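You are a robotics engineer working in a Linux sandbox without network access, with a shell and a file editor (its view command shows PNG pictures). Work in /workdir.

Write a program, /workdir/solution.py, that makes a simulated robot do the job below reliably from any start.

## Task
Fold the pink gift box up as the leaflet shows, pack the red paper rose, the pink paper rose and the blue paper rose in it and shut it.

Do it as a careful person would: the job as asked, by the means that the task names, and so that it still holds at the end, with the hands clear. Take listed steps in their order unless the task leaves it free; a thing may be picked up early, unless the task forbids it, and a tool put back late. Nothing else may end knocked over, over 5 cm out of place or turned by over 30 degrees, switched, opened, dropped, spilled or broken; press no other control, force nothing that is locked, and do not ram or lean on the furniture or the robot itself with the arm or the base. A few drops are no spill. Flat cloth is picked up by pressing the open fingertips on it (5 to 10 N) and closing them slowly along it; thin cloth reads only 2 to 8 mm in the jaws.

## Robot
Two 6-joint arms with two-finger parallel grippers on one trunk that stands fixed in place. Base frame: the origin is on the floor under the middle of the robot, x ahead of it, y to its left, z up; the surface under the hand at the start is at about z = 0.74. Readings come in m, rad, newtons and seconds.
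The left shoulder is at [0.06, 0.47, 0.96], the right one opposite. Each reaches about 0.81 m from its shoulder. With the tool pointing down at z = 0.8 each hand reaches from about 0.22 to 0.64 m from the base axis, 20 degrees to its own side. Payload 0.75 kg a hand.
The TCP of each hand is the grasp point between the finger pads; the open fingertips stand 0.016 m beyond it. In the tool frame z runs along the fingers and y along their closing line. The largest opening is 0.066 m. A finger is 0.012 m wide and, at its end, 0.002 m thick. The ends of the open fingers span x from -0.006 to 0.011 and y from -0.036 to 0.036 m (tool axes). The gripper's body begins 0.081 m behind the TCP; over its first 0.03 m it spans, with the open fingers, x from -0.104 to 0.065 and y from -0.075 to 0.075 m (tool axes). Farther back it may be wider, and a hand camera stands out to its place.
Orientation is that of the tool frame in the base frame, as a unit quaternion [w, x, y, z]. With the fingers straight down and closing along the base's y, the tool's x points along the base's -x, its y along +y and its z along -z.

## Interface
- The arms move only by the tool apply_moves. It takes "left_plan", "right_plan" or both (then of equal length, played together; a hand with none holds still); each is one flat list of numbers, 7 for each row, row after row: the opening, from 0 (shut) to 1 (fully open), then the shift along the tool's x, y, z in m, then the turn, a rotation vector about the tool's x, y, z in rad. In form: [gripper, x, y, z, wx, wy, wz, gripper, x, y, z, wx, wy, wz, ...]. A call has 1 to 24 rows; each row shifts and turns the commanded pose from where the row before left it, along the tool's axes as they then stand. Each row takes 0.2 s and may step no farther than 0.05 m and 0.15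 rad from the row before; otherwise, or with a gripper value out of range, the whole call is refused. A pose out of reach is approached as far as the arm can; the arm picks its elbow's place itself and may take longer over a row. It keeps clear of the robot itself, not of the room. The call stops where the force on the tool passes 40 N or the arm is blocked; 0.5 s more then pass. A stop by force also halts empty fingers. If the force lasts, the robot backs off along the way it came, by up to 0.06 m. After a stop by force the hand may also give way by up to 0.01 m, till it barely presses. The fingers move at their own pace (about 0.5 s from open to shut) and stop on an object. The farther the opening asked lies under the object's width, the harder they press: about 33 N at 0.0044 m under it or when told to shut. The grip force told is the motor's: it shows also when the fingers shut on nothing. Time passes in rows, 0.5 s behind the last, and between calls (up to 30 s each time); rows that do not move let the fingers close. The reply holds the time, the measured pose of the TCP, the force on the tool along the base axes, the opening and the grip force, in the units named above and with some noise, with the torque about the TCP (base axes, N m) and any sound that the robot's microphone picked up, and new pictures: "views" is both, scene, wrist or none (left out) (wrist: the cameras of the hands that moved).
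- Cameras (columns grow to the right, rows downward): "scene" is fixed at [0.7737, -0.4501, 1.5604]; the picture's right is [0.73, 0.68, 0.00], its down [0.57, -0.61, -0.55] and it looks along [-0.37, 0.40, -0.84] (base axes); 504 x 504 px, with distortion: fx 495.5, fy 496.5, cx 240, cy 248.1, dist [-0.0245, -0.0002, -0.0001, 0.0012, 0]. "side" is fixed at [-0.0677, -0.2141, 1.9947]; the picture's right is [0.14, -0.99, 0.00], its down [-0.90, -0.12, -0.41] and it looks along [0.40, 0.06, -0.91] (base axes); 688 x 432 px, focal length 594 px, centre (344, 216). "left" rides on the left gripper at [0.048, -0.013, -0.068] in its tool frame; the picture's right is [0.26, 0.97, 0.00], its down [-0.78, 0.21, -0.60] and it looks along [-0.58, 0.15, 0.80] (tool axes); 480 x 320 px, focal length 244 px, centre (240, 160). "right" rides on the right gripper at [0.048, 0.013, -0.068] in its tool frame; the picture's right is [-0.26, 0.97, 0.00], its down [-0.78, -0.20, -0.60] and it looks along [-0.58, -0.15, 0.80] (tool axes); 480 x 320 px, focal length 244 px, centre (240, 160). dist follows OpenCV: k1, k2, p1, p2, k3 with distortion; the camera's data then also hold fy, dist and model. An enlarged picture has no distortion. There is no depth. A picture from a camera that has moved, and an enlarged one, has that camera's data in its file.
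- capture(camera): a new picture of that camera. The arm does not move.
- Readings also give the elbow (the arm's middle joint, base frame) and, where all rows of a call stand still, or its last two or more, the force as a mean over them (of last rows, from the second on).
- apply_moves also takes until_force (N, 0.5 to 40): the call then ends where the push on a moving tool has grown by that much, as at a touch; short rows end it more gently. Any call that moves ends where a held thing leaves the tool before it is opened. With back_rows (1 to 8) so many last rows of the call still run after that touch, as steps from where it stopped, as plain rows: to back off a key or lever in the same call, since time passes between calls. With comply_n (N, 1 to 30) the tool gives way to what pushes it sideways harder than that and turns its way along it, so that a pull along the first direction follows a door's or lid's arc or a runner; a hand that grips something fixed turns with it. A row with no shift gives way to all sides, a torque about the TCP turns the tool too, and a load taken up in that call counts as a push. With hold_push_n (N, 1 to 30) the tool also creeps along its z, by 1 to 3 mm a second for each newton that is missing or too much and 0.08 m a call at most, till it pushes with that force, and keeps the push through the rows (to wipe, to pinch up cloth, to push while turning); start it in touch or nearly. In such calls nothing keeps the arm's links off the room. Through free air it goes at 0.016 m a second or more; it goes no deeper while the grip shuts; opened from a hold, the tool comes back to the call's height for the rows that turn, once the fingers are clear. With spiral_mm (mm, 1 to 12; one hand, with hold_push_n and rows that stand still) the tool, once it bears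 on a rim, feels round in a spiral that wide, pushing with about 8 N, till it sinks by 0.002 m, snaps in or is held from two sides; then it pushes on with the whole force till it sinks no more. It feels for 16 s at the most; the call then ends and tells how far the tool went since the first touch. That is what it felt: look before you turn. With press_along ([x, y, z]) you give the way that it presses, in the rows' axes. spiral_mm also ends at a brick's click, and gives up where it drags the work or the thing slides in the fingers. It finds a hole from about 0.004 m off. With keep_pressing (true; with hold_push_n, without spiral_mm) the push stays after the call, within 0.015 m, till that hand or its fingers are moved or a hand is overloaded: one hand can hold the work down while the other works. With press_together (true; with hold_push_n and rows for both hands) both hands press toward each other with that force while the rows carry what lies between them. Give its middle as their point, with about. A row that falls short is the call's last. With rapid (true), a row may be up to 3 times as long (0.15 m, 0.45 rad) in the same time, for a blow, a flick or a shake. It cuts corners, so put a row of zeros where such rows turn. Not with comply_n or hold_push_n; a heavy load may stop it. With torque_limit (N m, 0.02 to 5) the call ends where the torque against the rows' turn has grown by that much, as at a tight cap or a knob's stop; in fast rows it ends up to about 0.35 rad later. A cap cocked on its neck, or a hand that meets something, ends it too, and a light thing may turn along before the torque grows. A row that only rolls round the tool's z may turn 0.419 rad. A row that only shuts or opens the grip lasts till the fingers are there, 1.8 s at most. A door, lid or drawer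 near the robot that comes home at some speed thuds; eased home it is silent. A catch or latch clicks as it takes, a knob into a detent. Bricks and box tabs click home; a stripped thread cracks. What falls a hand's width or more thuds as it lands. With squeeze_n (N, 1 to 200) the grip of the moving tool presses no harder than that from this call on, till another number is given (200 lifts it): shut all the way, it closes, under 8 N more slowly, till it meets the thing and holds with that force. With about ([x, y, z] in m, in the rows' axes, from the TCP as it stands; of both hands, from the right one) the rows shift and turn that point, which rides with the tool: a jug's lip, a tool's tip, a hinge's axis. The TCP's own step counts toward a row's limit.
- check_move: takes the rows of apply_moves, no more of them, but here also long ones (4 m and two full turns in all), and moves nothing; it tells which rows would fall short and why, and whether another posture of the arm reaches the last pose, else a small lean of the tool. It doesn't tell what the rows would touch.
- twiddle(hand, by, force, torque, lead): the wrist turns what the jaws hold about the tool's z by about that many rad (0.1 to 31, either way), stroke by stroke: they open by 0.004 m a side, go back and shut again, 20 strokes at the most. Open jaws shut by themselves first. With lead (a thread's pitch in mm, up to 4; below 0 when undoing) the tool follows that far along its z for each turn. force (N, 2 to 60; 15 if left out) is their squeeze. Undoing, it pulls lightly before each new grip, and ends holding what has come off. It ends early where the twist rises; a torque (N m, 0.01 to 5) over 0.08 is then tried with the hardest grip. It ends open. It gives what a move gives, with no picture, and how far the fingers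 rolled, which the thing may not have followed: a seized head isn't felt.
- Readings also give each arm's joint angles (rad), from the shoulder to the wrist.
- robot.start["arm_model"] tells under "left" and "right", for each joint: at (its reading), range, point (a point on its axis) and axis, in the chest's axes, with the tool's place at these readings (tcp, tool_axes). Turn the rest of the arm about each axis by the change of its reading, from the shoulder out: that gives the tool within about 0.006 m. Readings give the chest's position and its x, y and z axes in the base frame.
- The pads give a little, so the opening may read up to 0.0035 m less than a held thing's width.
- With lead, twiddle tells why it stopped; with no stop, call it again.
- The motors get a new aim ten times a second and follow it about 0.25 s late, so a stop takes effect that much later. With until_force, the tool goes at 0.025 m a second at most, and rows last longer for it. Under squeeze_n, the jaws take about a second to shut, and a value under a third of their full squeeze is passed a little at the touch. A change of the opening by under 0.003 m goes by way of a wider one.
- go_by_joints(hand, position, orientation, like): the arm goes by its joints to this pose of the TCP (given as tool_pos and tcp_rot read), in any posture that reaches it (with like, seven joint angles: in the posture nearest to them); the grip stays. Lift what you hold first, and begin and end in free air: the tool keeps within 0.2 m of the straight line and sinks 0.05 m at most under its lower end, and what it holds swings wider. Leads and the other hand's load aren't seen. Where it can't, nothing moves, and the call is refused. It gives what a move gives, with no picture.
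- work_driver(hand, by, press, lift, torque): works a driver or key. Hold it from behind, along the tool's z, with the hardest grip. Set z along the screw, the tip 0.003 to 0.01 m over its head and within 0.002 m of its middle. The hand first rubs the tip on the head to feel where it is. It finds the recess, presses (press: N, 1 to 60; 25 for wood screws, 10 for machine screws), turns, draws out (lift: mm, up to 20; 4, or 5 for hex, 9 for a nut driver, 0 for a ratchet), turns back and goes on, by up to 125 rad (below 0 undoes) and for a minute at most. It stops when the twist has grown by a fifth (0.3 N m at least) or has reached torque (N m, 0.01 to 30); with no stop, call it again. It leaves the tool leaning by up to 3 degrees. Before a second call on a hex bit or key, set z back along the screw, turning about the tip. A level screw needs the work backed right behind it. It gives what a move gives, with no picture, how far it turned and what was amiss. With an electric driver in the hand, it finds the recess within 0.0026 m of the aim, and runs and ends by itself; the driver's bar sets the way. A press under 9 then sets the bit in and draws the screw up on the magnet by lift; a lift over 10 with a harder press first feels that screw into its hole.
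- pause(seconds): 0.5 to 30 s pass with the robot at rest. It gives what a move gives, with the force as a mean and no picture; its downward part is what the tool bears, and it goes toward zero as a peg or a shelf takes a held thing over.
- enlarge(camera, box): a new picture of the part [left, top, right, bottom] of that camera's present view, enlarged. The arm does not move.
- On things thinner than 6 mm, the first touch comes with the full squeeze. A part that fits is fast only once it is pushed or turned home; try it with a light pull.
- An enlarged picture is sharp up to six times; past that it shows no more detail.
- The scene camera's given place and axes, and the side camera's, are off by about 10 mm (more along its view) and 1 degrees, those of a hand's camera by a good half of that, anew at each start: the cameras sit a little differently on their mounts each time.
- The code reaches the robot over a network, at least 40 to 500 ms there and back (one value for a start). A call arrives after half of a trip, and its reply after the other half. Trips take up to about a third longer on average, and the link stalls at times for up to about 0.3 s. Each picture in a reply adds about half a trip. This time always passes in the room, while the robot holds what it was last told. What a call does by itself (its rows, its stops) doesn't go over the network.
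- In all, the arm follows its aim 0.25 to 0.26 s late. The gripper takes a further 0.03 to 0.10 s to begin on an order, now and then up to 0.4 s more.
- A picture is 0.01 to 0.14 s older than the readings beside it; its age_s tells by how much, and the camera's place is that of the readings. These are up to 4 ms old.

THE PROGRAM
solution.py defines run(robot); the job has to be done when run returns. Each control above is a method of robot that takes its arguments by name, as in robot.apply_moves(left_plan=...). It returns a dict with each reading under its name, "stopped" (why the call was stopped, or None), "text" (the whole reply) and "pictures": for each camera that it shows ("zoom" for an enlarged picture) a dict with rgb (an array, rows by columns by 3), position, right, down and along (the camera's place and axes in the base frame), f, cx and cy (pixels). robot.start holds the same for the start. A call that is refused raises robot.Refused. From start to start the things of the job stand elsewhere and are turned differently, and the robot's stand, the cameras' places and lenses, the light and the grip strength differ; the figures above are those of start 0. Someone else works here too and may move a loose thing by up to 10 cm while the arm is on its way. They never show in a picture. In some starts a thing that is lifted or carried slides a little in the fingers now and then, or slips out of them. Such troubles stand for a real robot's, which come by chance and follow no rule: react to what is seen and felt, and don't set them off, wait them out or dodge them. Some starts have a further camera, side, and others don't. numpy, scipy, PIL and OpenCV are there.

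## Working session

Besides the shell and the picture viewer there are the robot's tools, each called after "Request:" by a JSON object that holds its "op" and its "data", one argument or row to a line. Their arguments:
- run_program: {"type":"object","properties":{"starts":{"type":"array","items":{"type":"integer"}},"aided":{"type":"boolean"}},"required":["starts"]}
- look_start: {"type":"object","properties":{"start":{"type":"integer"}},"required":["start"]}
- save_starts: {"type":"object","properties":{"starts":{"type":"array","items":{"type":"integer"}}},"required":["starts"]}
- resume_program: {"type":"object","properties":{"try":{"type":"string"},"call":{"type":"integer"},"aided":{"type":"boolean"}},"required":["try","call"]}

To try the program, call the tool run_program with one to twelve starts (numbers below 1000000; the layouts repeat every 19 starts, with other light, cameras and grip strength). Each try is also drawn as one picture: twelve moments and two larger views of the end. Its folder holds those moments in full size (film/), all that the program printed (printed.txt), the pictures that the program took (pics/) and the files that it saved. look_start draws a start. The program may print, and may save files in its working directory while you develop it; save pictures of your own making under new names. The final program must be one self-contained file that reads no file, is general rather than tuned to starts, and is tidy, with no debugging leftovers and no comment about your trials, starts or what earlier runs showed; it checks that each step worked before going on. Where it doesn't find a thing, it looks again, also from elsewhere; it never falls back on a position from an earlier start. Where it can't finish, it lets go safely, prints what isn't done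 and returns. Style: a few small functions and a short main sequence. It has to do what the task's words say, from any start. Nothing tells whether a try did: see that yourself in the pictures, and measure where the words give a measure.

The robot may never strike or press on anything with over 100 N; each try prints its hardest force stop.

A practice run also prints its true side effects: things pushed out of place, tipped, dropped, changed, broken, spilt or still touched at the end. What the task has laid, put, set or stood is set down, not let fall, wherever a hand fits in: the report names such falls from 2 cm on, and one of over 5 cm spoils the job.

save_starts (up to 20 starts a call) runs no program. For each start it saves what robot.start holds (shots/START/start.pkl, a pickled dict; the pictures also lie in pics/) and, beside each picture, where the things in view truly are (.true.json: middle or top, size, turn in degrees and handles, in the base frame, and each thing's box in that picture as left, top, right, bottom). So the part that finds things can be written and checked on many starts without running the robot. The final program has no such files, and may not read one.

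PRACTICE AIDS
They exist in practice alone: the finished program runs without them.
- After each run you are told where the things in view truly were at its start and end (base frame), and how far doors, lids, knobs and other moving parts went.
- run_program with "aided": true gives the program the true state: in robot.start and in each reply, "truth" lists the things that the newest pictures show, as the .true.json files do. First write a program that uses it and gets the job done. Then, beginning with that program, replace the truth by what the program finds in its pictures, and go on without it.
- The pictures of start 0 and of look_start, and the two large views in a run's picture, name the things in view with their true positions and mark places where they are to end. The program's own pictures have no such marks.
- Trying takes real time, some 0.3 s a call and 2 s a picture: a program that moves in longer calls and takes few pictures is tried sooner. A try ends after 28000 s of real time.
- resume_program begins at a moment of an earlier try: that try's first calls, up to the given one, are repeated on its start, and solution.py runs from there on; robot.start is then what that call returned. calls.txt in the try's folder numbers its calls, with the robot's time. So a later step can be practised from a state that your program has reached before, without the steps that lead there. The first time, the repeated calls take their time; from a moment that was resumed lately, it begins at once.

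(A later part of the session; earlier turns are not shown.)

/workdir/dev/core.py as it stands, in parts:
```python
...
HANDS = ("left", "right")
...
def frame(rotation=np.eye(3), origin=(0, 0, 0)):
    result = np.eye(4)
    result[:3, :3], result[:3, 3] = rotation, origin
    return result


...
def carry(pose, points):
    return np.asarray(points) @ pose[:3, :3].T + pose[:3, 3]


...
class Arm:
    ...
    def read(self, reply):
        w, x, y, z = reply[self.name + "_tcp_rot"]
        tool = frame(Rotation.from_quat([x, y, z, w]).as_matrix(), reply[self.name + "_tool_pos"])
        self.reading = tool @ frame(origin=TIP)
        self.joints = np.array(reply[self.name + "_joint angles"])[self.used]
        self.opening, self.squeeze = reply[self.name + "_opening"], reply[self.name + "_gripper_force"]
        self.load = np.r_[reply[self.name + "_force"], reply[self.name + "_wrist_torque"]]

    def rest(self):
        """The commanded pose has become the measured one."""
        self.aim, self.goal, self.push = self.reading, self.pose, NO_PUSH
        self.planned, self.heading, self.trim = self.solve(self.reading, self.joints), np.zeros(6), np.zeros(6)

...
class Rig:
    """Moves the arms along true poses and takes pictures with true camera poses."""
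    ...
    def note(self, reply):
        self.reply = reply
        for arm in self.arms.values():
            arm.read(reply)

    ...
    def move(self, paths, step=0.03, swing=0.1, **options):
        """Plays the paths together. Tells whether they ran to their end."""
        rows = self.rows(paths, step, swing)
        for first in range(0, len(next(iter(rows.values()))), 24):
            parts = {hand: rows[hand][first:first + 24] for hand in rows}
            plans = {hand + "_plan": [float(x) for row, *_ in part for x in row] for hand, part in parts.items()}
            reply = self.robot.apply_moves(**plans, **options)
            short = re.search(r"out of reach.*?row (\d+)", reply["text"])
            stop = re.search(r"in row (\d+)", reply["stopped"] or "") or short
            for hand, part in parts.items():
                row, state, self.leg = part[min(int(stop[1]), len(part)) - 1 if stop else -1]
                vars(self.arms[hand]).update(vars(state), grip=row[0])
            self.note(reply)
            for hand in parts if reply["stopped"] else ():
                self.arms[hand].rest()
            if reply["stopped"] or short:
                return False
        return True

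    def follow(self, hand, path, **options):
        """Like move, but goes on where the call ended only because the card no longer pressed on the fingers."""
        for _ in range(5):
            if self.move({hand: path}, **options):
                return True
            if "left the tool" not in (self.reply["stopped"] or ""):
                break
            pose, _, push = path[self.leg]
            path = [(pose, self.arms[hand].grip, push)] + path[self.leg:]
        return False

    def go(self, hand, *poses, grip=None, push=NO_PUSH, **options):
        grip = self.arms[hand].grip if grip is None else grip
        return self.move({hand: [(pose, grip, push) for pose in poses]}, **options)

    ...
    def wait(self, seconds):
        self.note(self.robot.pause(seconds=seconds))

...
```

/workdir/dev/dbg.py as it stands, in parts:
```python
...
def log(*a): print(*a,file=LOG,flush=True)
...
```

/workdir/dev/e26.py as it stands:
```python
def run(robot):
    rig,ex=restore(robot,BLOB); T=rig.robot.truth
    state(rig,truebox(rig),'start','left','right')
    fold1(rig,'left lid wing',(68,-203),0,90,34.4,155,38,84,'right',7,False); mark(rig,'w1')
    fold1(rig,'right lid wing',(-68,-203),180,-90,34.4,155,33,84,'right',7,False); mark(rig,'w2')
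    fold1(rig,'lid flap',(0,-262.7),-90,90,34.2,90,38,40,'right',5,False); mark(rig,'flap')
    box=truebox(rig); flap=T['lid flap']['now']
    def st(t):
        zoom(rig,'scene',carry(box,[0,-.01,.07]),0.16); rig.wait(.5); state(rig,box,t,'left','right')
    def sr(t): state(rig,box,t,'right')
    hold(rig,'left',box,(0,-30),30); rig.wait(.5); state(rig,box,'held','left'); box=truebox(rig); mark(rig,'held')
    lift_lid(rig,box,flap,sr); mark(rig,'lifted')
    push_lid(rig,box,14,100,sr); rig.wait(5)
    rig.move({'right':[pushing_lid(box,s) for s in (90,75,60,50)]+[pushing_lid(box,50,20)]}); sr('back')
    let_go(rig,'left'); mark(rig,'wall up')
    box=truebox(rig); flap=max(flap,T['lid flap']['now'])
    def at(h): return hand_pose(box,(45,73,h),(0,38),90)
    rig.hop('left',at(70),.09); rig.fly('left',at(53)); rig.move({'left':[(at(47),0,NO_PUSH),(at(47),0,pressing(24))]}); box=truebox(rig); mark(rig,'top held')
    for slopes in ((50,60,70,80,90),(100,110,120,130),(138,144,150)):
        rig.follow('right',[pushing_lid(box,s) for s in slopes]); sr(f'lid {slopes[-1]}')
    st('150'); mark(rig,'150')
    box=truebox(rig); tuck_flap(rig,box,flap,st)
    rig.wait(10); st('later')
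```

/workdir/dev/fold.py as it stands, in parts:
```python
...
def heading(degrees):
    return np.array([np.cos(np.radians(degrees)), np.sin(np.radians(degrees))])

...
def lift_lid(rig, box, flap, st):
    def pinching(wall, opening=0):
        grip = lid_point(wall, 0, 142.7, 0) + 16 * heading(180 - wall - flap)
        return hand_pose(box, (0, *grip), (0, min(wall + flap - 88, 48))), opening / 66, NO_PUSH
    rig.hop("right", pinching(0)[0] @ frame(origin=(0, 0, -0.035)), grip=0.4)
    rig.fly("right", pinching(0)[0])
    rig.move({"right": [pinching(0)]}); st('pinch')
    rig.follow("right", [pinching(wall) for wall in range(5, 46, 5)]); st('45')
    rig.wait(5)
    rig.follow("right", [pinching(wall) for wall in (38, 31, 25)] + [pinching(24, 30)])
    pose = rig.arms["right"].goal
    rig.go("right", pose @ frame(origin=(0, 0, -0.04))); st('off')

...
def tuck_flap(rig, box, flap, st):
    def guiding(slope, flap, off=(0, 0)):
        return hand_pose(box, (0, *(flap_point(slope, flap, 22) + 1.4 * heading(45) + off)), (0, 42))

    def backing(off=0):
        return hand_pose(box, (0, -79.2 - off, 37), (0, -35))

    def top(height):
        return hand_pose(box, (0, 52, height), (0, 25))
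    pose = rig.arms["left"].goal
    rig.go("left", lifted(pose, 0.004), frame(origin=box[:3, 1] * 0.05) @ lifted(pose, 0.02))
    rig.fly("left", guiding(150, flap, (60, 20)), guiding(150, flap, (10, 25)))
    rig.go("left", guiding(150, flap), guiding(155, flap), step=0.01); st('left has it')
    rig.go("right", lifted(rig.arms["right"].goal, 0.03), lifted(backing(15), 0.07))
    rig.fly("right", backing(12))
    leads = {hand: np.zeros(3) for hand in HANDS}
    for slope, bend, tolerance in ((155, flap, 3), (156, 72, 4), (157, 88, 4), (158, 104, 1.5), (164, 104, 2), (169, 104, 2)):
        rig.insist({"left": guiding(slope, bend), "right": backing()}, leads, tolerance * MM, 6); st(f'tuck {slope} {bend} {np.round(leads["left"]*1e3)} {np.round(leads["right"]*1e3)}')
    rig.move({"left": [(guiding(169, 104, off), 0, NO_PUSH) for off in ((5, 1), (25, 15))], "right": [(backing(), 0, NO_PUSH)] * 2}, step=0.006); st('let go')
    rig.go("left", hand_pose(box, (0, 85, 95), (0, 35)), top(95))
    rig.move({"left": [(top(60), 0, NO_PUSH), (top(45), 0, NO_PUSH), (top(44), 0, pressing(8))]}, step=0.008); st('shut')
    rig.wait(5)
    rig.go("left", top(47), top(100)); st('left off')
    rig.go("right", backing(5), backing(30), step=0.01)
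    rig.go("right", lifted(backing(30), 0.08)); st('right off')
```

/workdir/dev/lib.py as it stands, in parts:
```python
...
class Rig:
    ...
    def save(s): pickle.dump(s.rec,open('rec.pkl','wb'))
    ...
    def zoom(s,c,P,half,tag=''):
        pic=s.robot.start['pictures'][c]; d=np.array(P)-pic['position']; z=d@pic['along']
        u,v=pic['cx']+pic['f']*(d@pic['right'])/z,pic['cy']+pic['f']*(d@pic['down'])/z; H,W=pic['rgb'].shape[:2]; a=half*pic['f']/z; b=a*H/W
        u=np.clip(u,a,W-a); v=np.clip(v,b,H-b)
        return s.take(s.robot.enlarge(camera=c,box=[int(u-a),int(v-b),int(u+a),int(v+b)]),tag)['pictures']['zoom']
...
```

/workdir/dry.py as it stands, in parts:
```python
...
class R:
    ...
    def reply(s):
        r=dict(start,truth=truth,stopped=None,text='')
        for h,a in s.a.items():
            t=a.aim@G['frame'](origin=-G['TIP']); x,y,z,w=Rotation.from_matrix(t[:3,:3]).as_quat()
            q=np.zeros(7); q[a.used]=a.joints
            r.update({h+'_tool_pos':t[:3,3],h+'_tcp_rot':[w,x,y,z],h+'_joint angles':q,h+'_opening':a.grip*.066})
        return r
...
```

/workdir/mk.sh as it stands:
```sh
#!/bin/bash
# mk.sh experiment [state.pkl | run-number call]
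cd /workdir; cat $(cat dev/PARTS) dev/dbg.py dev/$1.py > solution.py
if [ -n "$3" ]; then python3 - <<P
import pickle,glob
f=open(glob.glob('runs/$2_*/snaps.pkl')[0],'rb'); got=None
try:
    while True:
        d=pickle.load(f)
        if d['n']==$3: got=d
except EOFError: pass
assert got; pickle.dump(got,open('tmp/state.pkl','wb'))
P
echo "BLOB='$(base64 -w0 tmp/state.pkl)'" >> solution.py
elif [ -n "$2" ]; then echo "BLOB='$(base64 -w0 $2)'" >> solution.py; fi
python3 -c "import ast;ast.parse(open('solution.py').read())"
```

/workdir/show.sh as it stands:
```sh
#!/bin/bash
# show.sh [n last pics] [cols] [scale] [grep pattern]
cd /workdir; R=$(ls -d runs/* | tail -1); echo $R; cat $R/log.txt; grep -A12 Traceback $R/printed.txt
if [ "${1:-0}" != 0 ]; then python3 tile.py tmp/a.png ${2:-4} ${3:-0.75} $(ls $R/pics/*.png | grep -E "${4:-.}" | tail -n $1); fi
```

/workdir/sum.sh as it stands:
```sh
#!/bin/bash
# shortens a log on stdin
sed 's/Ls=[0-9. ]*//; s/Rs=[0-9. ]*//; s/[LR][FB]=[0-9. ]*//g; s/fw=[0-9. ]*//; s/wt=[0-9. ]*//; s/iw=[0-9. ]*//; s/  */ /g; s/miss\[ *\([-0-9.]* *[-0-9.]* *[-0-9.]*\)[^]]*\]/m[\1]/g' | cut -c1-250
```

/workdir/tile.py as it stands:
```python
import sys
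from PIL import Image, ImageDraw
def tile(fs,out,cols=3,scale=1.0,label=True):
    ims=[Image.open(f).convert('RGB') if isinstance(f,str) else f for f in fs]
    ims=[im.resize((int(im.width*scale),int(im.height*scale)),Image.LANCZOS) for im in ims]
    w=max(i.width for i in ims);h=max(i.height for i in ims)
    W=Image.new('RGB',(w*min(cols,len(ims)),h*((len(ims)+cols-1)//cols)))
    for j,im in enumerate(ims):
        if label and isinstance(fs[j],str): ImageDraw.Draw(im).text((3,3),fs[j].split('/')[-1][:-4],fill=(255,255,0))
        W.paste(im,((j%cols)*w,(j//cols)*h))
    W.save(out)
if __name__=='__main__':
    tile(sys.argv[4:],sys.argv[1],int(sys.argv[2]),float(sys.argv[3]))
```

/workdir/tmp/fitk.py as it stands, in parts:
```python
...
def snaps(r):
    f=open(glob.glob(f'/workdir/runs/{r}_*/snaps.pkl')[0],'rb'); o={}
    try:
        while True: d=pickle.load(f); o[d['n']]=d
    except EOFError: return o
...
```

View /workdir/tmp/a.png

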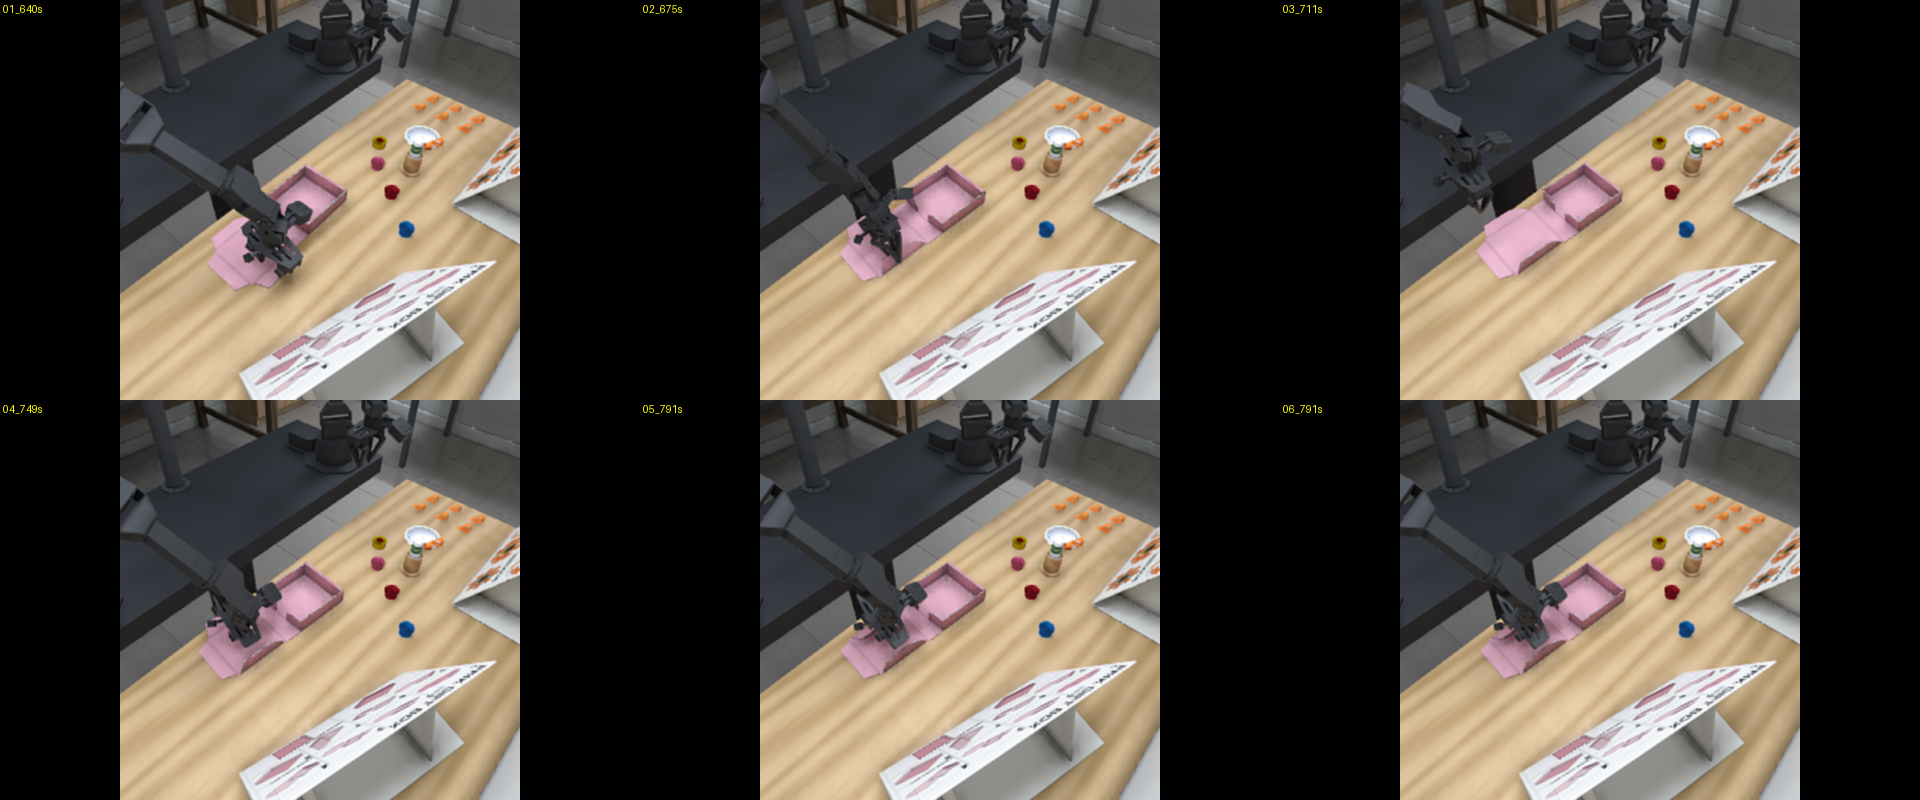

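```bash
cd /workdir && python3 - <<'E'
from PIL import Image
ims=[Image.open(f'runs/060_start1/film/{n}.png') for n in ('08_880s','09_927s')]
print(ims[0].size)
W=ims[0].size[0]
o=Image.new('RGB',(1400,700))
for i,im in enumerate(ims):
    w,h=im.size
    o.paste(im.crop((int(w*.2),int(h*.15),int(w*.65),int(h*.15+w*.45))).resize((700,700),Image.LANCZOS),(700*i,0))
o.save('tmp/a.png')
E
sed -n 9,19p runs/060_start1/log.txt | sed 's/.*|//'
```

```text
(640, 400)
MARK held at call 506
   call 509 STOPPED stopped in row 2 (right hand): the force on the tool passed its limit at 40 N (the readings are from after the stop); the commanded pose is now the measured one
 Ls=89.3 Rs=91.4 LB=86.4 RB=86.3 fw=89.3 wt=89.2 iw=89.8 Lw=90.4 Rw=90.8 fl=55.5 box=[0.389, 0.004, 0.741],175.0,0
 Ls=89.3 Rs=91.4 LB=86.4 RB=86.5 fw=89.3 wt=89.2 iw=89.8 bw=28.5 lid=14.0 Rw=90.8 fl=61.5 box=[0.39, 0.007, 0.742],176.0,0
 Ls=89.3 Rs=91.4 LB=86.3 RB=86.5 fw=89.3 wt=89.2 iw=89.8 bw=6.8 lid=-1.9 Rw=90.8 fl=48.4 box=[0.391, 0.013, 0.741],175.0,0
MARK lifted at call 514
 Ls=89.3 Rs=91.4 LB=86.3 RB=86.5 fw=89.3 wt=89.2 iw=89.9 bw=25.4 lid=8.2 Rw=90.8 fl=48.8 box=[0.392, 0.015, 0.742],175.0,0
 Ls=89.3 Rs=91.4 LB=86.2 RB=87.6 wt=89.2 iw=89.9 bw=44.7 lid=14.9 Lw=90.4 Rw=90.8 fl=48.8 box=[0.394, 0.029, 0.741],173.0,0
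 Ls=89.3 Rs=91.4 LB=86.1 RB=87.1 wt=89.2 iw=89.9 bw=32.6 lid=57.6 Lw=90.4 Rw=90.7 fl=48.7 box=[0.397, 0.045, 0.741],172.0,0
 Ls=89.3 Rs=91.4 LB=86.1 RB=87.1 wt=89.2 iw=89.9 bw=16.4 lid=28.8 Lw=90.3 Rw=90.7 fl=48.5 box=[0.397, 0.044, 0.741],171.0,0
MARK wall up at call 522
```

View /workdir/tmp/a.png

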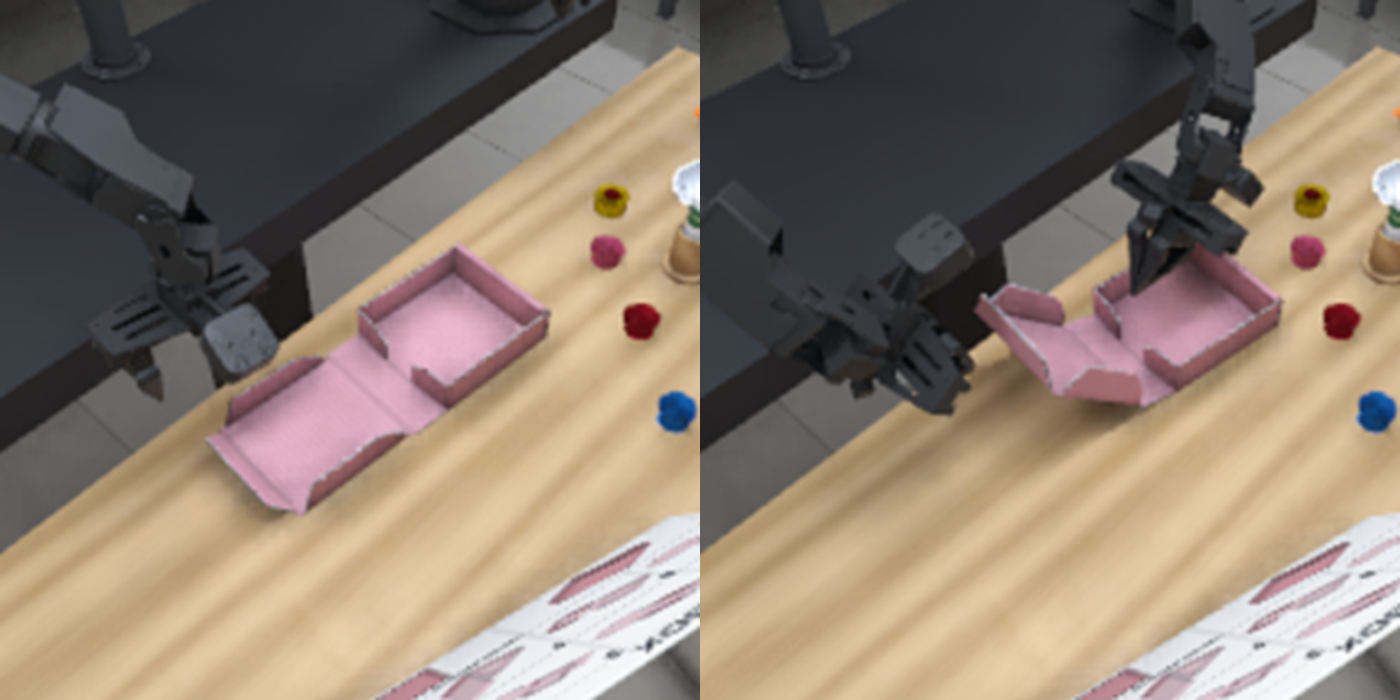

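```bash
cd /workdir && grep -h STOPPED runs/*/log.txt | sed 's/call [0-9]* //; s/row [0-9]*/row N/' | sort | uniq -c | sort -rn | cut -c1-260; python3 - <<'E'
import pickle,numpy as np
np.set_printoptions(precision=1,suppress=True)
def load(r):
    f=open(f'runs/{r}/snaps.pkl','rb'); o={}
    try:
        while True: d=pickle.load(f); o[d['n']]=d
    except EOFError: return o
S=load('060_start1')
for n in range(505,522): 
    a=S[n]['arms']['left']; print(n,a['load'][:3],a['reading'][:3,3]*1e3,a['aim'][:3,3]*1e3)
E
grep -l "left the tool" runs/*/log.txt
```

```text
     10    STOPPED stopped in row N (right hand): the force on the tool passed its limit at 40 N (the readings are from after the stop); the commanded pose is now the measured one
      6    STOPPED stopped in row N (right hand): the held thing left the tool; the commanded pose is now the measured one
      5    STOPPED stopped in row N (right hand): the force on the tool passed its limit at 42 N (the readings are from after the stop); the commanded pose is now the measured one
      4    STOPPED stopped in row N (left hand): the held thing left the tool; the commanded pose is now the measured one
      2    STOPPED stopped in row N (right hand): the force on the tool passed its limit at 48 N (the readings are from after the stop); the commanded pose is now the measured one
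      2    STOPPED stopped in row N (right hand): the force on the tool passed its limit at 46 N (the readings are from after the stop); the commanded pose is now the measured one
      2    STOPPED stopped in row N (left hand): the force on the tool passed its limit at 40 N (the readings are from after the stop); the commanded pose is now the measured one
      1    STOPPED stopped in row N (right hand): the force on the tool passed its limit at 61 N (the readings are from after the stop); the commanded pose is now the measured one
      1    STOPPED stopped in row N (right hand): the force on the tool passed its limit at 60 N (the readings are from after the stop); the commanded pose is now the measured one
      1    STOPPED stopped in row N (right hand): the force on the tool passed its limit at 50 N (the readings are from after the stop); the commanded pose is now the measured one
      1    STOPPED stopped in row N (right hand): the force on the tool passed its limit at 45 N (the readings are from after the stop); the commanded pose is now the measured one
      1    STOPPED stopped in row N (right hand): the force on the tool passed its limit at 44 N (the readings are from after the stop); the commanded pose is now the measured one
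      1    STOPPED stopped in row N (right hand): the force on the tool passed its limit at 41 N (the readings are from after the stop); the commanded pose is now the measured one
      1    STOPPED stopped in row N (left hand): the force on the tool passed its limit at 56 N (the readings are from after the stop); the commanded pose is now the measured one
      1    STOPPED stopped in row N (left hand): the force on the tool passed its limit at 43 N (the readings are from after the stop); the commanded pose is now the measured one
505 [-2.5  3.9 15.9] [378.3 -31.7 740.6] [373.8 -25.9 721.5]
506 [-3.8  6.4 17.4] [378.3 -31.7 740.6] [373.8 -25.9 721.5]
507 [-3.1  5.4 17. ] [378.4 -31.8 740.6] [373.8 -25.9 721.5]
508 [-3.9  4.6 16.3] [378.4 -31.8 740.6] [373.8 -25.9 721.5]
509 [0.2 1.3 3. ] [381.6 -29.8 740.4] [373.8 -25.9 721.5]
510 [0.3 0.4 0.7] [381.9 -29.9 740.7] [373.8 -25.9 721.5]
511 [ 1.2 -0.4 -0.4] [382.2 -29.4 740.8] [373.8 -25.9 721.5]
512 [ 0.4 -0.4  0.5] [382.3 -29.3 740.8] [373.8 -25.9 721.5]
513 [1.3 0.2 1.6] [382.3 -29.4 740.8] [373.8 -25.9 721.5]
514 [0.1 0.  0.1] [382.2 -29.4 740.8] [373.8 -25.9 721.5]
515 [1.4 0.6 0.2] [382.2 -29.4 740.8] [373.8 -25.9 721.5]
516 [ 0.5 -0.1  0.9] [382.1 -29.5 740.8] [373.8 -25.9 721.5]
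517 [-0.1 -0.1  0.2] [382.4 -29.3 740.8] [373.8 -25.9 721.5]
518 [0.9 0.8 0.3] [382.5 -29.2 740.8] [373.8 -25.9 721.5]
519 [ 0.5 -0.4  0.1] [382.4 -29.2 740.8] [373.8 -25.9 721.5]
520 [-0.8 -0.4  1.2] [381.9 -29.5 740.8] [373.8 -25.9 721.5]
521 [-0.6  0.5  0.3] [381.8 -29.6 740.8] [373.8 -25.9 721.5]
runs/042_start1/log.txt
runs/045_start1/log.txt
runs/051_start1/log.txt
runs/053_start1/log.txt
runs/055_start1/log.txt
runs/057_start5/log.txt
runs/058_start1/log.txt
```

```bash
cd /workdir && grep -n "left the tool" runs/045_start1/log.txt runs/042_start1/log.txt | cut -c1-120; python3 - <<'E'
import pickle,numpy as np,re
np.set_printoptions(precision=1,suppress=True)
def load(r):
    f=open(f'runs/{r}/snaps.pkl','rb'); o={}
    try:
        while True: d=pickle.load(f); o[d['n']]=d
    except EOFError: return o
for r in ('045_start1','042_start1'):
    S=load(r)
    for c in re.findall(r'call (\d+) STOPPED.*left the tool',open(f'runs/{r}/log.txt').read()):
        c=int(c); print(r,c,[S[n]['arms']['right']['load'][2].round(0) for n in range(c-2,c+3) if n in S])
E
```

```text
runs/045_start1/log.txt:15:   call 293 STOPPED stopped in row 6 (left hand): the held thing left the tool; the commanded
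runs/042_start1/log.txt:4:   call 302 STOPPED stopped in row 3 (left hand): the held thing left the tool; the commanded 
runs/042_start1/log.txt:6:   call 303 STOPPED stopped in row 3 (left hand): the held thing left the tool; the commanded 
045_start1 293 [np.float64(15.0), np.float64(13.0), np.float64(3.0), np.float64(3.0), np.float64(3.0)]
042_start1 302 [np.float64(15.0), np.float64(15.0), np.float64(5.0), np.float64(1.0), np.float64(4.0)]
042_start1 303 [np.float64(15.0), np.float64(5.0), np.float64(1.0), np.float64(4.0), np.float64(-0.0)]
```

```bash
cd /workdir
python3 - <<'E'
s=open('dev/core.py').read()
s=s.replace('''            self.note(reply)
            for hand in parts if reply["stopped"] else ():
                self.arms[hand].rest()
            if reply["stopped"] or short:
                return False
        return True
''','''            self.note(reply)
            if reply["stopped"]:
                self.recover([hand for hand in HANDS if hand not in paths])
            if reply["stopped"] or short:
                self.stop, self.leg = reply["stopped"] or "", leg
                return False
        return True

    def recover(self, idle):
        """A stop lets both arms rest where they are; an idle hand that was pressing presses again."""
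        pushes = {hand: self.arms[hand].push for hand in idle}
        for arm in self.arms.values():
            arm.rest()
        for hand, push in pushes.items():
            if push.any():
                self.go(hand, self.arms[hand].pose, push=push)
''').replace("row, state, self.leg = part","row, state, leg = part").replace('''(self.reply["stopped"] or ""):
                break''','''self.stop:
                break''')
open('dev/core.py','w').write(s)
s=open('dev/fold.py').read()
s=s.replace("142.7, 0) + 16 * heading(180 - wall - flap)","142.7, 0) + 21 * heading(180 - wall - flap)").replace("frame(origin=(0, 0, -0.035)), grip=0.4)","frame(origin=(0, 0, -0.03)), grip=0.33)")
s=s.replace("((155, flap, 3), (156, 72, 4), (157, 88, 4), (158, 104, 1.5), (164, 104, 2), (169, 104, 2))","((155, flap, 3), (156, 75, 4), (157, 92, 4), (158, 108, 1.5), (164, 108, 2), (169, 106, 2))")
open('dev/fold.py','w').write(s)
s=open('dev/e26.py').read()
s='\n'.join(l for l in s.split('\n') if 'lid wing' not in l).replace("34.2,90,38,40,'right',5,False","34.2,108,38,53,'right',3,True").replace("def st(t):\n        zoom(rig,'scene',carry(box,[0,-.01,.07]),0.16); rig.wait(.5)","def st(t):\n        zoom(rig,'scene',carry(box,[0,-.01,.07]),0.16); rig.wait(.5)")
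open('dev/e26.py','w').write(s)
E
cat dev/e26.py | head -8; ./mk.sh e26 059 487 && python3 dry.py 1
```

```text
def run(robot):
    rig,ex=restore(robot,BLOB); T=rig.robot.truth
    state(rig,truebox(rig),'start','left','right')
    fold1(rig,'lid flap',(0,-262.7),-90,90,34.2,108,38,53,'right',3,True); mark(rig,'flap')
    box=truebox(rig); flap=T['lid flap']['now']
    def st(t):
        zoom(rig,'scene',carry(box,[0,-.01,.07]),0.16); rig.wait(.5); state(rig,box,t,'left','right')
    def sr(t): state(rig,box,t,'right')
dry ok
```

Request:
{"op": "resume_program", "data": {
  "try": "059_start1",
  "call": 487,
  "aided": true
}}

```text
start 1: the program ran to its end; ended at 1032 s after 115 calls; force stops 2, the hardest at 52 N; side effects: none; picture: runs/061_start1/film.png
truly, at the start (base frame, m): pink gift box middle [0.354, -0.061, 0.741], turned 171.0 degrees; paper rose middle [0.533, 0.154, 0.753], turned -14.0 degrees; pink gift box inside top [0.354, -0.063, 0.743], turned 171.0 degrees; paper rose middle [0.345, 0.172, 0.754], turned 61.0 degrees; paper rose middle [0.631, 0.075, 0.754], turned 99.0 degrees; glue applicator middle [0.52, 0.275, 0.804], turned -90.0 degrees; fringed pompom middle [0.39, 0.3, 0.751], turned 90.0 degrees; pink gift box inner wall middle [0.378, 0.084, 0.741], turned to 0.0 degrees (shut 90.0, open 0.0); pink gift box wall top middle [0.374, 0.06, 0.741], turned to 0.0 degrees (shut 90.0, open 0.0); pink gift box back wall middle [0.338, -0.158, 0.741], turned to -0.0 degrees (shut 90.0, open 0.0); pink gift box right back ear middle [0.247, -0.143, 0.741], turned to 0.0 degrees (shut 90.0, open 0.0); pink gift box front wall middle [0.37, 0.036, 0.741], turned to -0.0 degrees (shut 90.0, open 0.0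); pink gift box right front ear middle [0.278, 0.052, 0.741], turned to -0.0 degrees (shut 90.0, open 0.0); pink gift box right side middle [0.262, -0.047, 0.741], turned to -0.0 degrees (shut 90.0, open 0.0); pink gift box left back ear middle [0.43, -0.173, 0.741], turned to 0.0 degrees (shut 90.0, open 0.0); pink gift box lid middle [0.324, -0.25, 0.741], turned to 0.0 degrees (shut 90.0, open 0.0)
truly, at the end (base frame, m): pink gift box middle [0.4, 0.045, 0.741], turned 175.0 degrees; paper rose middle [0.533, 0.154, 0.753], turned -14.0 degrees; pink gift box inside top [0.4, 0.043, 0.743], turned 175.0 degrees; paper rose middle [0.441, 0.219, 0.754], turned 61.0 degrees; paper rose middle [0.631, 0.075, 0.754], turned 99.0 degrees; pink gift box lid middle [0.391, -0.057, 0.846], turned to 40.2 degrees (shut 90.0, open 0.0); pink gift box lid flap middle [0.393, -0.041, 0.925], turned to 63.5 degrees (shut 90.0, open 0.0); pink gift box wall top middle [0.406, 0.118, 0.785], turned to 89.0 degrees (shut 90.0, open 0.0); pink gift box left lid wing middle [0.46, -0.047, 0.849], turned to 90.3 degrees (shut 90.0, open 0.0); pink gift box right lid wing middle [0.326, -0.035, 0.849], turned to 90.7 degrees (shut 90.0, open 0.0); pink gift box inner wall middle [0.406, 0.115, 0.763], turned to 90.1 degrees (shut 90.0, open 0.0); pink gift box front wall middle [0.407, 0.122, 0.763], turned to 89.3 degrees (shut 90.0, open 0.0); pink gift box left side middle [0.472, 0.039, 0.763], turned to 89.2 degrees (shut 90.0, open 0.0); pink gift box right side middle [0.329, 0.051, 0.763], turned to 91.3 degrees (shut 90.0, open 0.0); pink gift box back wall middle [0.393, -0.045, 0.758], turned to 50.7 degrees (shut 90.0, open 0.0); pink gift box left back ear middle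 [0.441, -0.033, 0.763], turned to 87.2 degrees (shut 90.0, open 0.0)
truly, parts that move: pink gift box inner wall turns from 90 (shut) to 0 (open) degrees: 0 at the start, 0 to 90.1 on the way, 90.1 at the end; pink gift box wall top turns from 90 (shut) to 0 (open) degrees: 0 at the start, 0 to 89.3 on the way, 89 at the end; pink gift box back wall turns from 90 (shut) to 0 (open) degrees: -0 at the start, -0.8 to 90.6 on the way, 50.7 at the end; pink gift box right back ear turns from 90 (shut) to 0 (open) degrees: 0 at the start, 0 to 90 on the way, 87.8 at the end; pink gift box front wall turns from 90 (shut) to 0 (open) degrees: -0 at the start, -0 to 90.1 on the way, 89.3 at the end; pink gift box right front ear turns from 90 (shut) to 0 (open) degrees: -0 at the start, -0 to -0 on the way, -0 at the end; pink gift box right side turns from 90 (shut) to 0 (open) degrees: -0 at the start, -0 to 91.4 on the way, 91.3 at the end; pink gift box left back ear turns from 90 (shut) to 0 (open) degrees: 0 at the start, 0 to 90 on the way, 87.2 at the end
```

```bash
cd /workdir && ./show.sh 12 4 0.8 zoom | ./sum.sh
```

```text
runs/061_start1
[487] start l:[-117.6 292.2 234.4] m[-1.1 1.7 -3.9] F[-0. -0. 0.] op39.2,0N r:[ -50.4 -272.8 127.1] m[-0.2 -0.8 -0.6] F[ 4. 3. -2.] op65.9,0N | Lw=90.4 Rw=90.8 fl=48.4 box=[0.385, 0.002, 0.742],175.0,0
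 angle 48.4
 call 495 STOPPED stopped in row 3 (right hand): the force on the tool passed its limit at 52 N (the readings are from after the stop); the commanded pose is now the measured one
[497] top 108 32 [-17.4 3.1] [16.2 25.2] miss [10. 0. -0.] -1.3 F [ 9. -6. 26.] op 40.3 0N a= [73.2] [0.391, 0.014] 175.0
[499] off [-23.6 50.2] [42. 50.6] miss [ 1. -0. -2.] -0.3 F [-3. 4. -2.] op 65.6 0N a= [48.4] [0.393, 0.017] 175.0
 angle 48.4
[510] top 108 32 [-36.8 3.1] [-2.9 24.7] miss [ 4. -1. -1.] -0.4 F [ 5. -3. 21.] op 40.2 0N a= [106.4] [0.393, 0.016] 175.0
[512] off [-40.2 52.3] [25.3 52.7] miss [ 1. -1. -0.] -0.3 F [-4. 4. -3.] op 65.5 0N a= [60.1] [0.393, 0.016] 175.0
 angle 60.1
MARK flap at call 517
[522] held l:[ 0.7 -33. 4.7] m[0.7 -3. 1.7] F[-7. 6. 15.] op0.0,24N | Lw=90.4 Rw=90.8 fl=60.1 box=[0.393, 0.015, 0.741],175.0,0
MARK held at call 522
[526] pinch r:[ -1. -272.6 19.2] m[-1. 0.5 -0.3] F[-7. -4. 7.] op1.6,33N | Lw=90.4 fl=61.2 box=[0.393, 0.015, 0.741],175.0,0
[527] 45 r:[ -1.2 -204. 149.4] m[-1.2 -1.3 -3.8] F[-3. -3. -3.] op1.6,33N | bw=34.4 lid=12.1 Lw=90.4 fl=60.4 box=[0.393, 0.015, 0.741],174.0,0
[530] off r:[ -0.1 -253.5 135.1] m[-0.1 -2. -2.7] F[-0. 0. -3.] op29.9,0N | bw=10.6 lid=-1.3 Lw=90.4 fl=60.1 box=[0.394, 0.015, 0.741],175.0,0
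MARK lifted at call 530
[533] lid 38 r:[ -16.9 -225.3 95.5] m[3.1 -2.6 -0.5] F[-2. -4. -0.] op0.0,26N | bw=28.5 lid=10.1 Rw=90.8 fl=60.1 box=[0.395, 0.016, 0.741],175.0,0
[534] lid 68 r:[ -17.7 -153. 150.9] m[2.3 -2.6 -3.8] F[-3. -5. 2.] op0.0,26N | bw=39.2 lid=34.2 Rw=90.8 fl=60.1 box=[0.395, 0.016, 0.741],175.0,0
[535] lid 98 r:[-18.4 -69.1 162.4] m[1.6 -3.7 -6.] F[-4. -5. -1.] op0.0,26N | bw=65.9 lid=37.9 Rw=90.8 fl=60.1 box=[0.395, 0.016, 0.741],175.0,0
[537] back r:[ -20.4 -213.9 110.3] m[-0.4 -1. -0.9] F[1. 1. 3.] op0.0,25N | bw=31.2 lid=17.0 Rw=90.8 fl=60.1 box=[0.395, 0.016, 0.741],175.0,0
MARK wall up at call 538
MARK top held at call 542
[543] lid 90 r:[-20.8 -89.8 162.9] m[-0.8 -3.3 -6.4] F[-4. -5. -0.] op0.0,26N | bw=64.0 lid=29.9 Lw=90.3 Rw=90.8 fl=60.0 box=[0.394, 0.017, 0.743],175.0,1
[544] lid 130 r:[-19.8 -7.4 136.4] m[0.2 -5.1 -4.7] F[-3. -7. 1.] op0.0,26N | bw=90.6 lid=37.7 Lw=90.3 Rw=90.8 fl=60.0 box=[0.394, 0.017, 0.742],175.0,1
[545] lid 150 r:[-19.9 22.4 102.7] m[0.1 -3.5 -5.5] F[-4. -8. 1.] op0.0,26N | bw=90.6 lid=59.6 Lw=90.3 Rw=90.7 fl=60.0 box=[0.394, 0.017, 0.742],175.0,1
[547] 150 l:[45.5 73. 48.2] m[0.5 0. 1.2] F[-2. 2. 19.] op0.0,24N r:[-19.7 22.7 102.5] m[0.3 -3.2 -5.7] F[-5. -9. 0.] op0.0,26N | bw=90.6 lid=59.7 Lw=90.3 Rw=90.7 fl=60.0 box=[0.394, 0.017, 0.742],175.0,1
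MARK 150 at call 547
 call 549 STOPPED stopped in row 18 (right hand): the force on the tool passed its limit at 40 N (the readings are from after the stop) (hand on the other arm); the commanded pose is now the measured one
[552] left has it l:[-0.9 74.1 95.7] m[-0.9 1.6 1.3] F[-1. 0. 2.] op0.0,24N r:[-17.5 22.1 102.4] m[-0.8 0.1 -0.1] F[1. 1. 0.] op0.0,0N | bw=90.6 lid=62.9 Lw=90.3 Rw=90.7 fl=62.7 box=[0.395, 0.019, 0.741],174.0,0
[557] tuck 155 60.1 [ 1. -2. -1.] [ 0. -1. -1.] l:[-1.3 74.5 94.8] m[-1.3 1.9 0.4] F[-1. 0. 2.] op0.0,24N r:[ -0.2 -78.5 37.9] m[-0.2 0.7 0.9] F[-3. -4. 2.] op0.0,0N | bw=90.5 lid=63.2 Lw=90.3 Rw=90.7 fl=62.7 box=[0.395, 0.019, 0.741],174.0,0
[560] tuck 156 75 [-2. -2. -2.] [-1. -0. -1.] l:[ 3.6 69.3 89.4] m[2.4 1.5 2.5] F[-1. 3. 3.] op0.0,24N r:[ 2.1 -79.6 37.5] m[1.6 0. 1.2] F[-4. -5. 2.] op0.0,0N | bw=89.7 lid=64.5 Lw=90.3 Rw=90.7 fl=76.1 box=[0.398, 0.017, 0.741],173.0,0
[563] tuck 157 92 [-4. -3. -3.] [-2. 2. -0.] l:[ 1.6 65.8 82.1] m[3.3 2.8 2.9] F[1. 1. 3.] op0.0,24N r:[ 0.8 -81.3 35.6] m[1.9 -1.9 -0.2] F[-0. -2. -1.] op0.0,0N | bw=88.8 lid=67.4 Lw=90.3 Rw=90.7 fl=85.9 box=[0.397, 0.016, 0.741],173.0,0
[571] tuck 158 108 [-1. -2. -3.] [-1. 4. 1.] l:[ 0. 60.5 78.4] m[0.8 2.7 2.6] F[-1. 3. 2.] op0.0,24N r:[ 0.6 -78.9 39.2] m[1.1 -3.6 -0.4] F[-4. -5. 1.] op0.0,0N | bw=85.5 lid=68.6 Lw=90.3 Rw=90.7 fl=107.2 box=[0.397, 0.019, 0.743],174.0,1
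[579] tuck 164 108 [-0. -2. -1.] [0. 3. 1.] l:[ 0.6 62.7 63.5] m[0.1 1.9 1.2] F[0. 1. 2.] op0.0,24N r:[ 0.3 -79.2 38.3] m[0.3 -3.1 -0.9] F[-3. -4. 2.] op0.0,0N | bw=85.9 lid=72.1 Lw=90.3 Rw=90.7 fl=106.9 box=[0.397, 0.019, 0.743],173.0,1
[584] tuck 169 106 [ 1. -2. 2.] [-3. 1. -2.] l:[-1.1 64.4 50.9] m[-1.3 1.6 -1.2] F[ 1. 0. -5.] op0.0,24N r:[ -0.3 -79.6 35.7] m[3. -0.7 1.6] F[ 3. 2. -1.] op0.0,0N | bw=52.7 lid=39.9 Lw=90.3 Rw=90.7 box=[0.4, 0.045, 0.741],175.0,0
[587] let go l:[-2.7 89.5 65.3] m[-2.7 -0.2 -0.7] F[ 5. -3. -3.] op0.0,24N r:[ -0.7 -78.5 38.8] m[-0.7 0.7 1.8] F[ 0. -1. -3.] op0.0,0N | bw=52.9 lid=40.1 Lw=90.3 Rw=90.7 box=[0.4, 0.045, 0.741],175.0,0
[591] shut l:[-2.4 53.8 39.3] m[-2.4 1.8 -4.7] F[-0. 1. 2.] op0.0,23N r:[ 0.3 -77.4 40.5] m[0.3 1.8 3.5] F[-0. 0. -3.] op0.0,0N | bw=53.0 lid=40.2 Lw=90.3 Rw=90.7 box=[0.4, 0.045, 0.741],175.0,0
[595] left off l:[-2. 52.1 97.4] m[-2. 0.1 -2.6] F[ 1. -1. -4.] op0.0,24N r:[ 1.2 -76.7 42.4] m[1.2 2.5 5.4] F[ 0. 0. -2.] op0.0,0N | bw=53.0 lid=40.2 Lw=90.3 Rw=90.7 box=[0.4, 0.045, 0.741],175.0,0
[599] right off l:[-1.3 51.7 99. ] m[-1.3 -0.3 -1.] F[ 0. -1. -3.] op0.0,24N r:[ -0.3 -109.2 118.9] m[-0.3 0. 1.9] F[ 1. 1. -4.] op0.0,0N | bw=50.7 lid=40.2 Lw=90.3 Rw=90.7 fl=63.5 box=[0.4, 0.045, 0.741],175.0,0
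[602] later l:[ -0.3 50.9 102.3] m[-0.3 -1.1 2.3] F[ 1. -1. -2.] op0.0,24N r:[ 0.8 -107.6 122.7] m[0.8 1.6 5.7] F[ 2. 1. -3.] op0.0,0N | bw=50.7 lid=40.2 Lw=90.3 Rw=90.7 fl=63.5 box=[0.4, 0.045, 0.741],175.0,0
```

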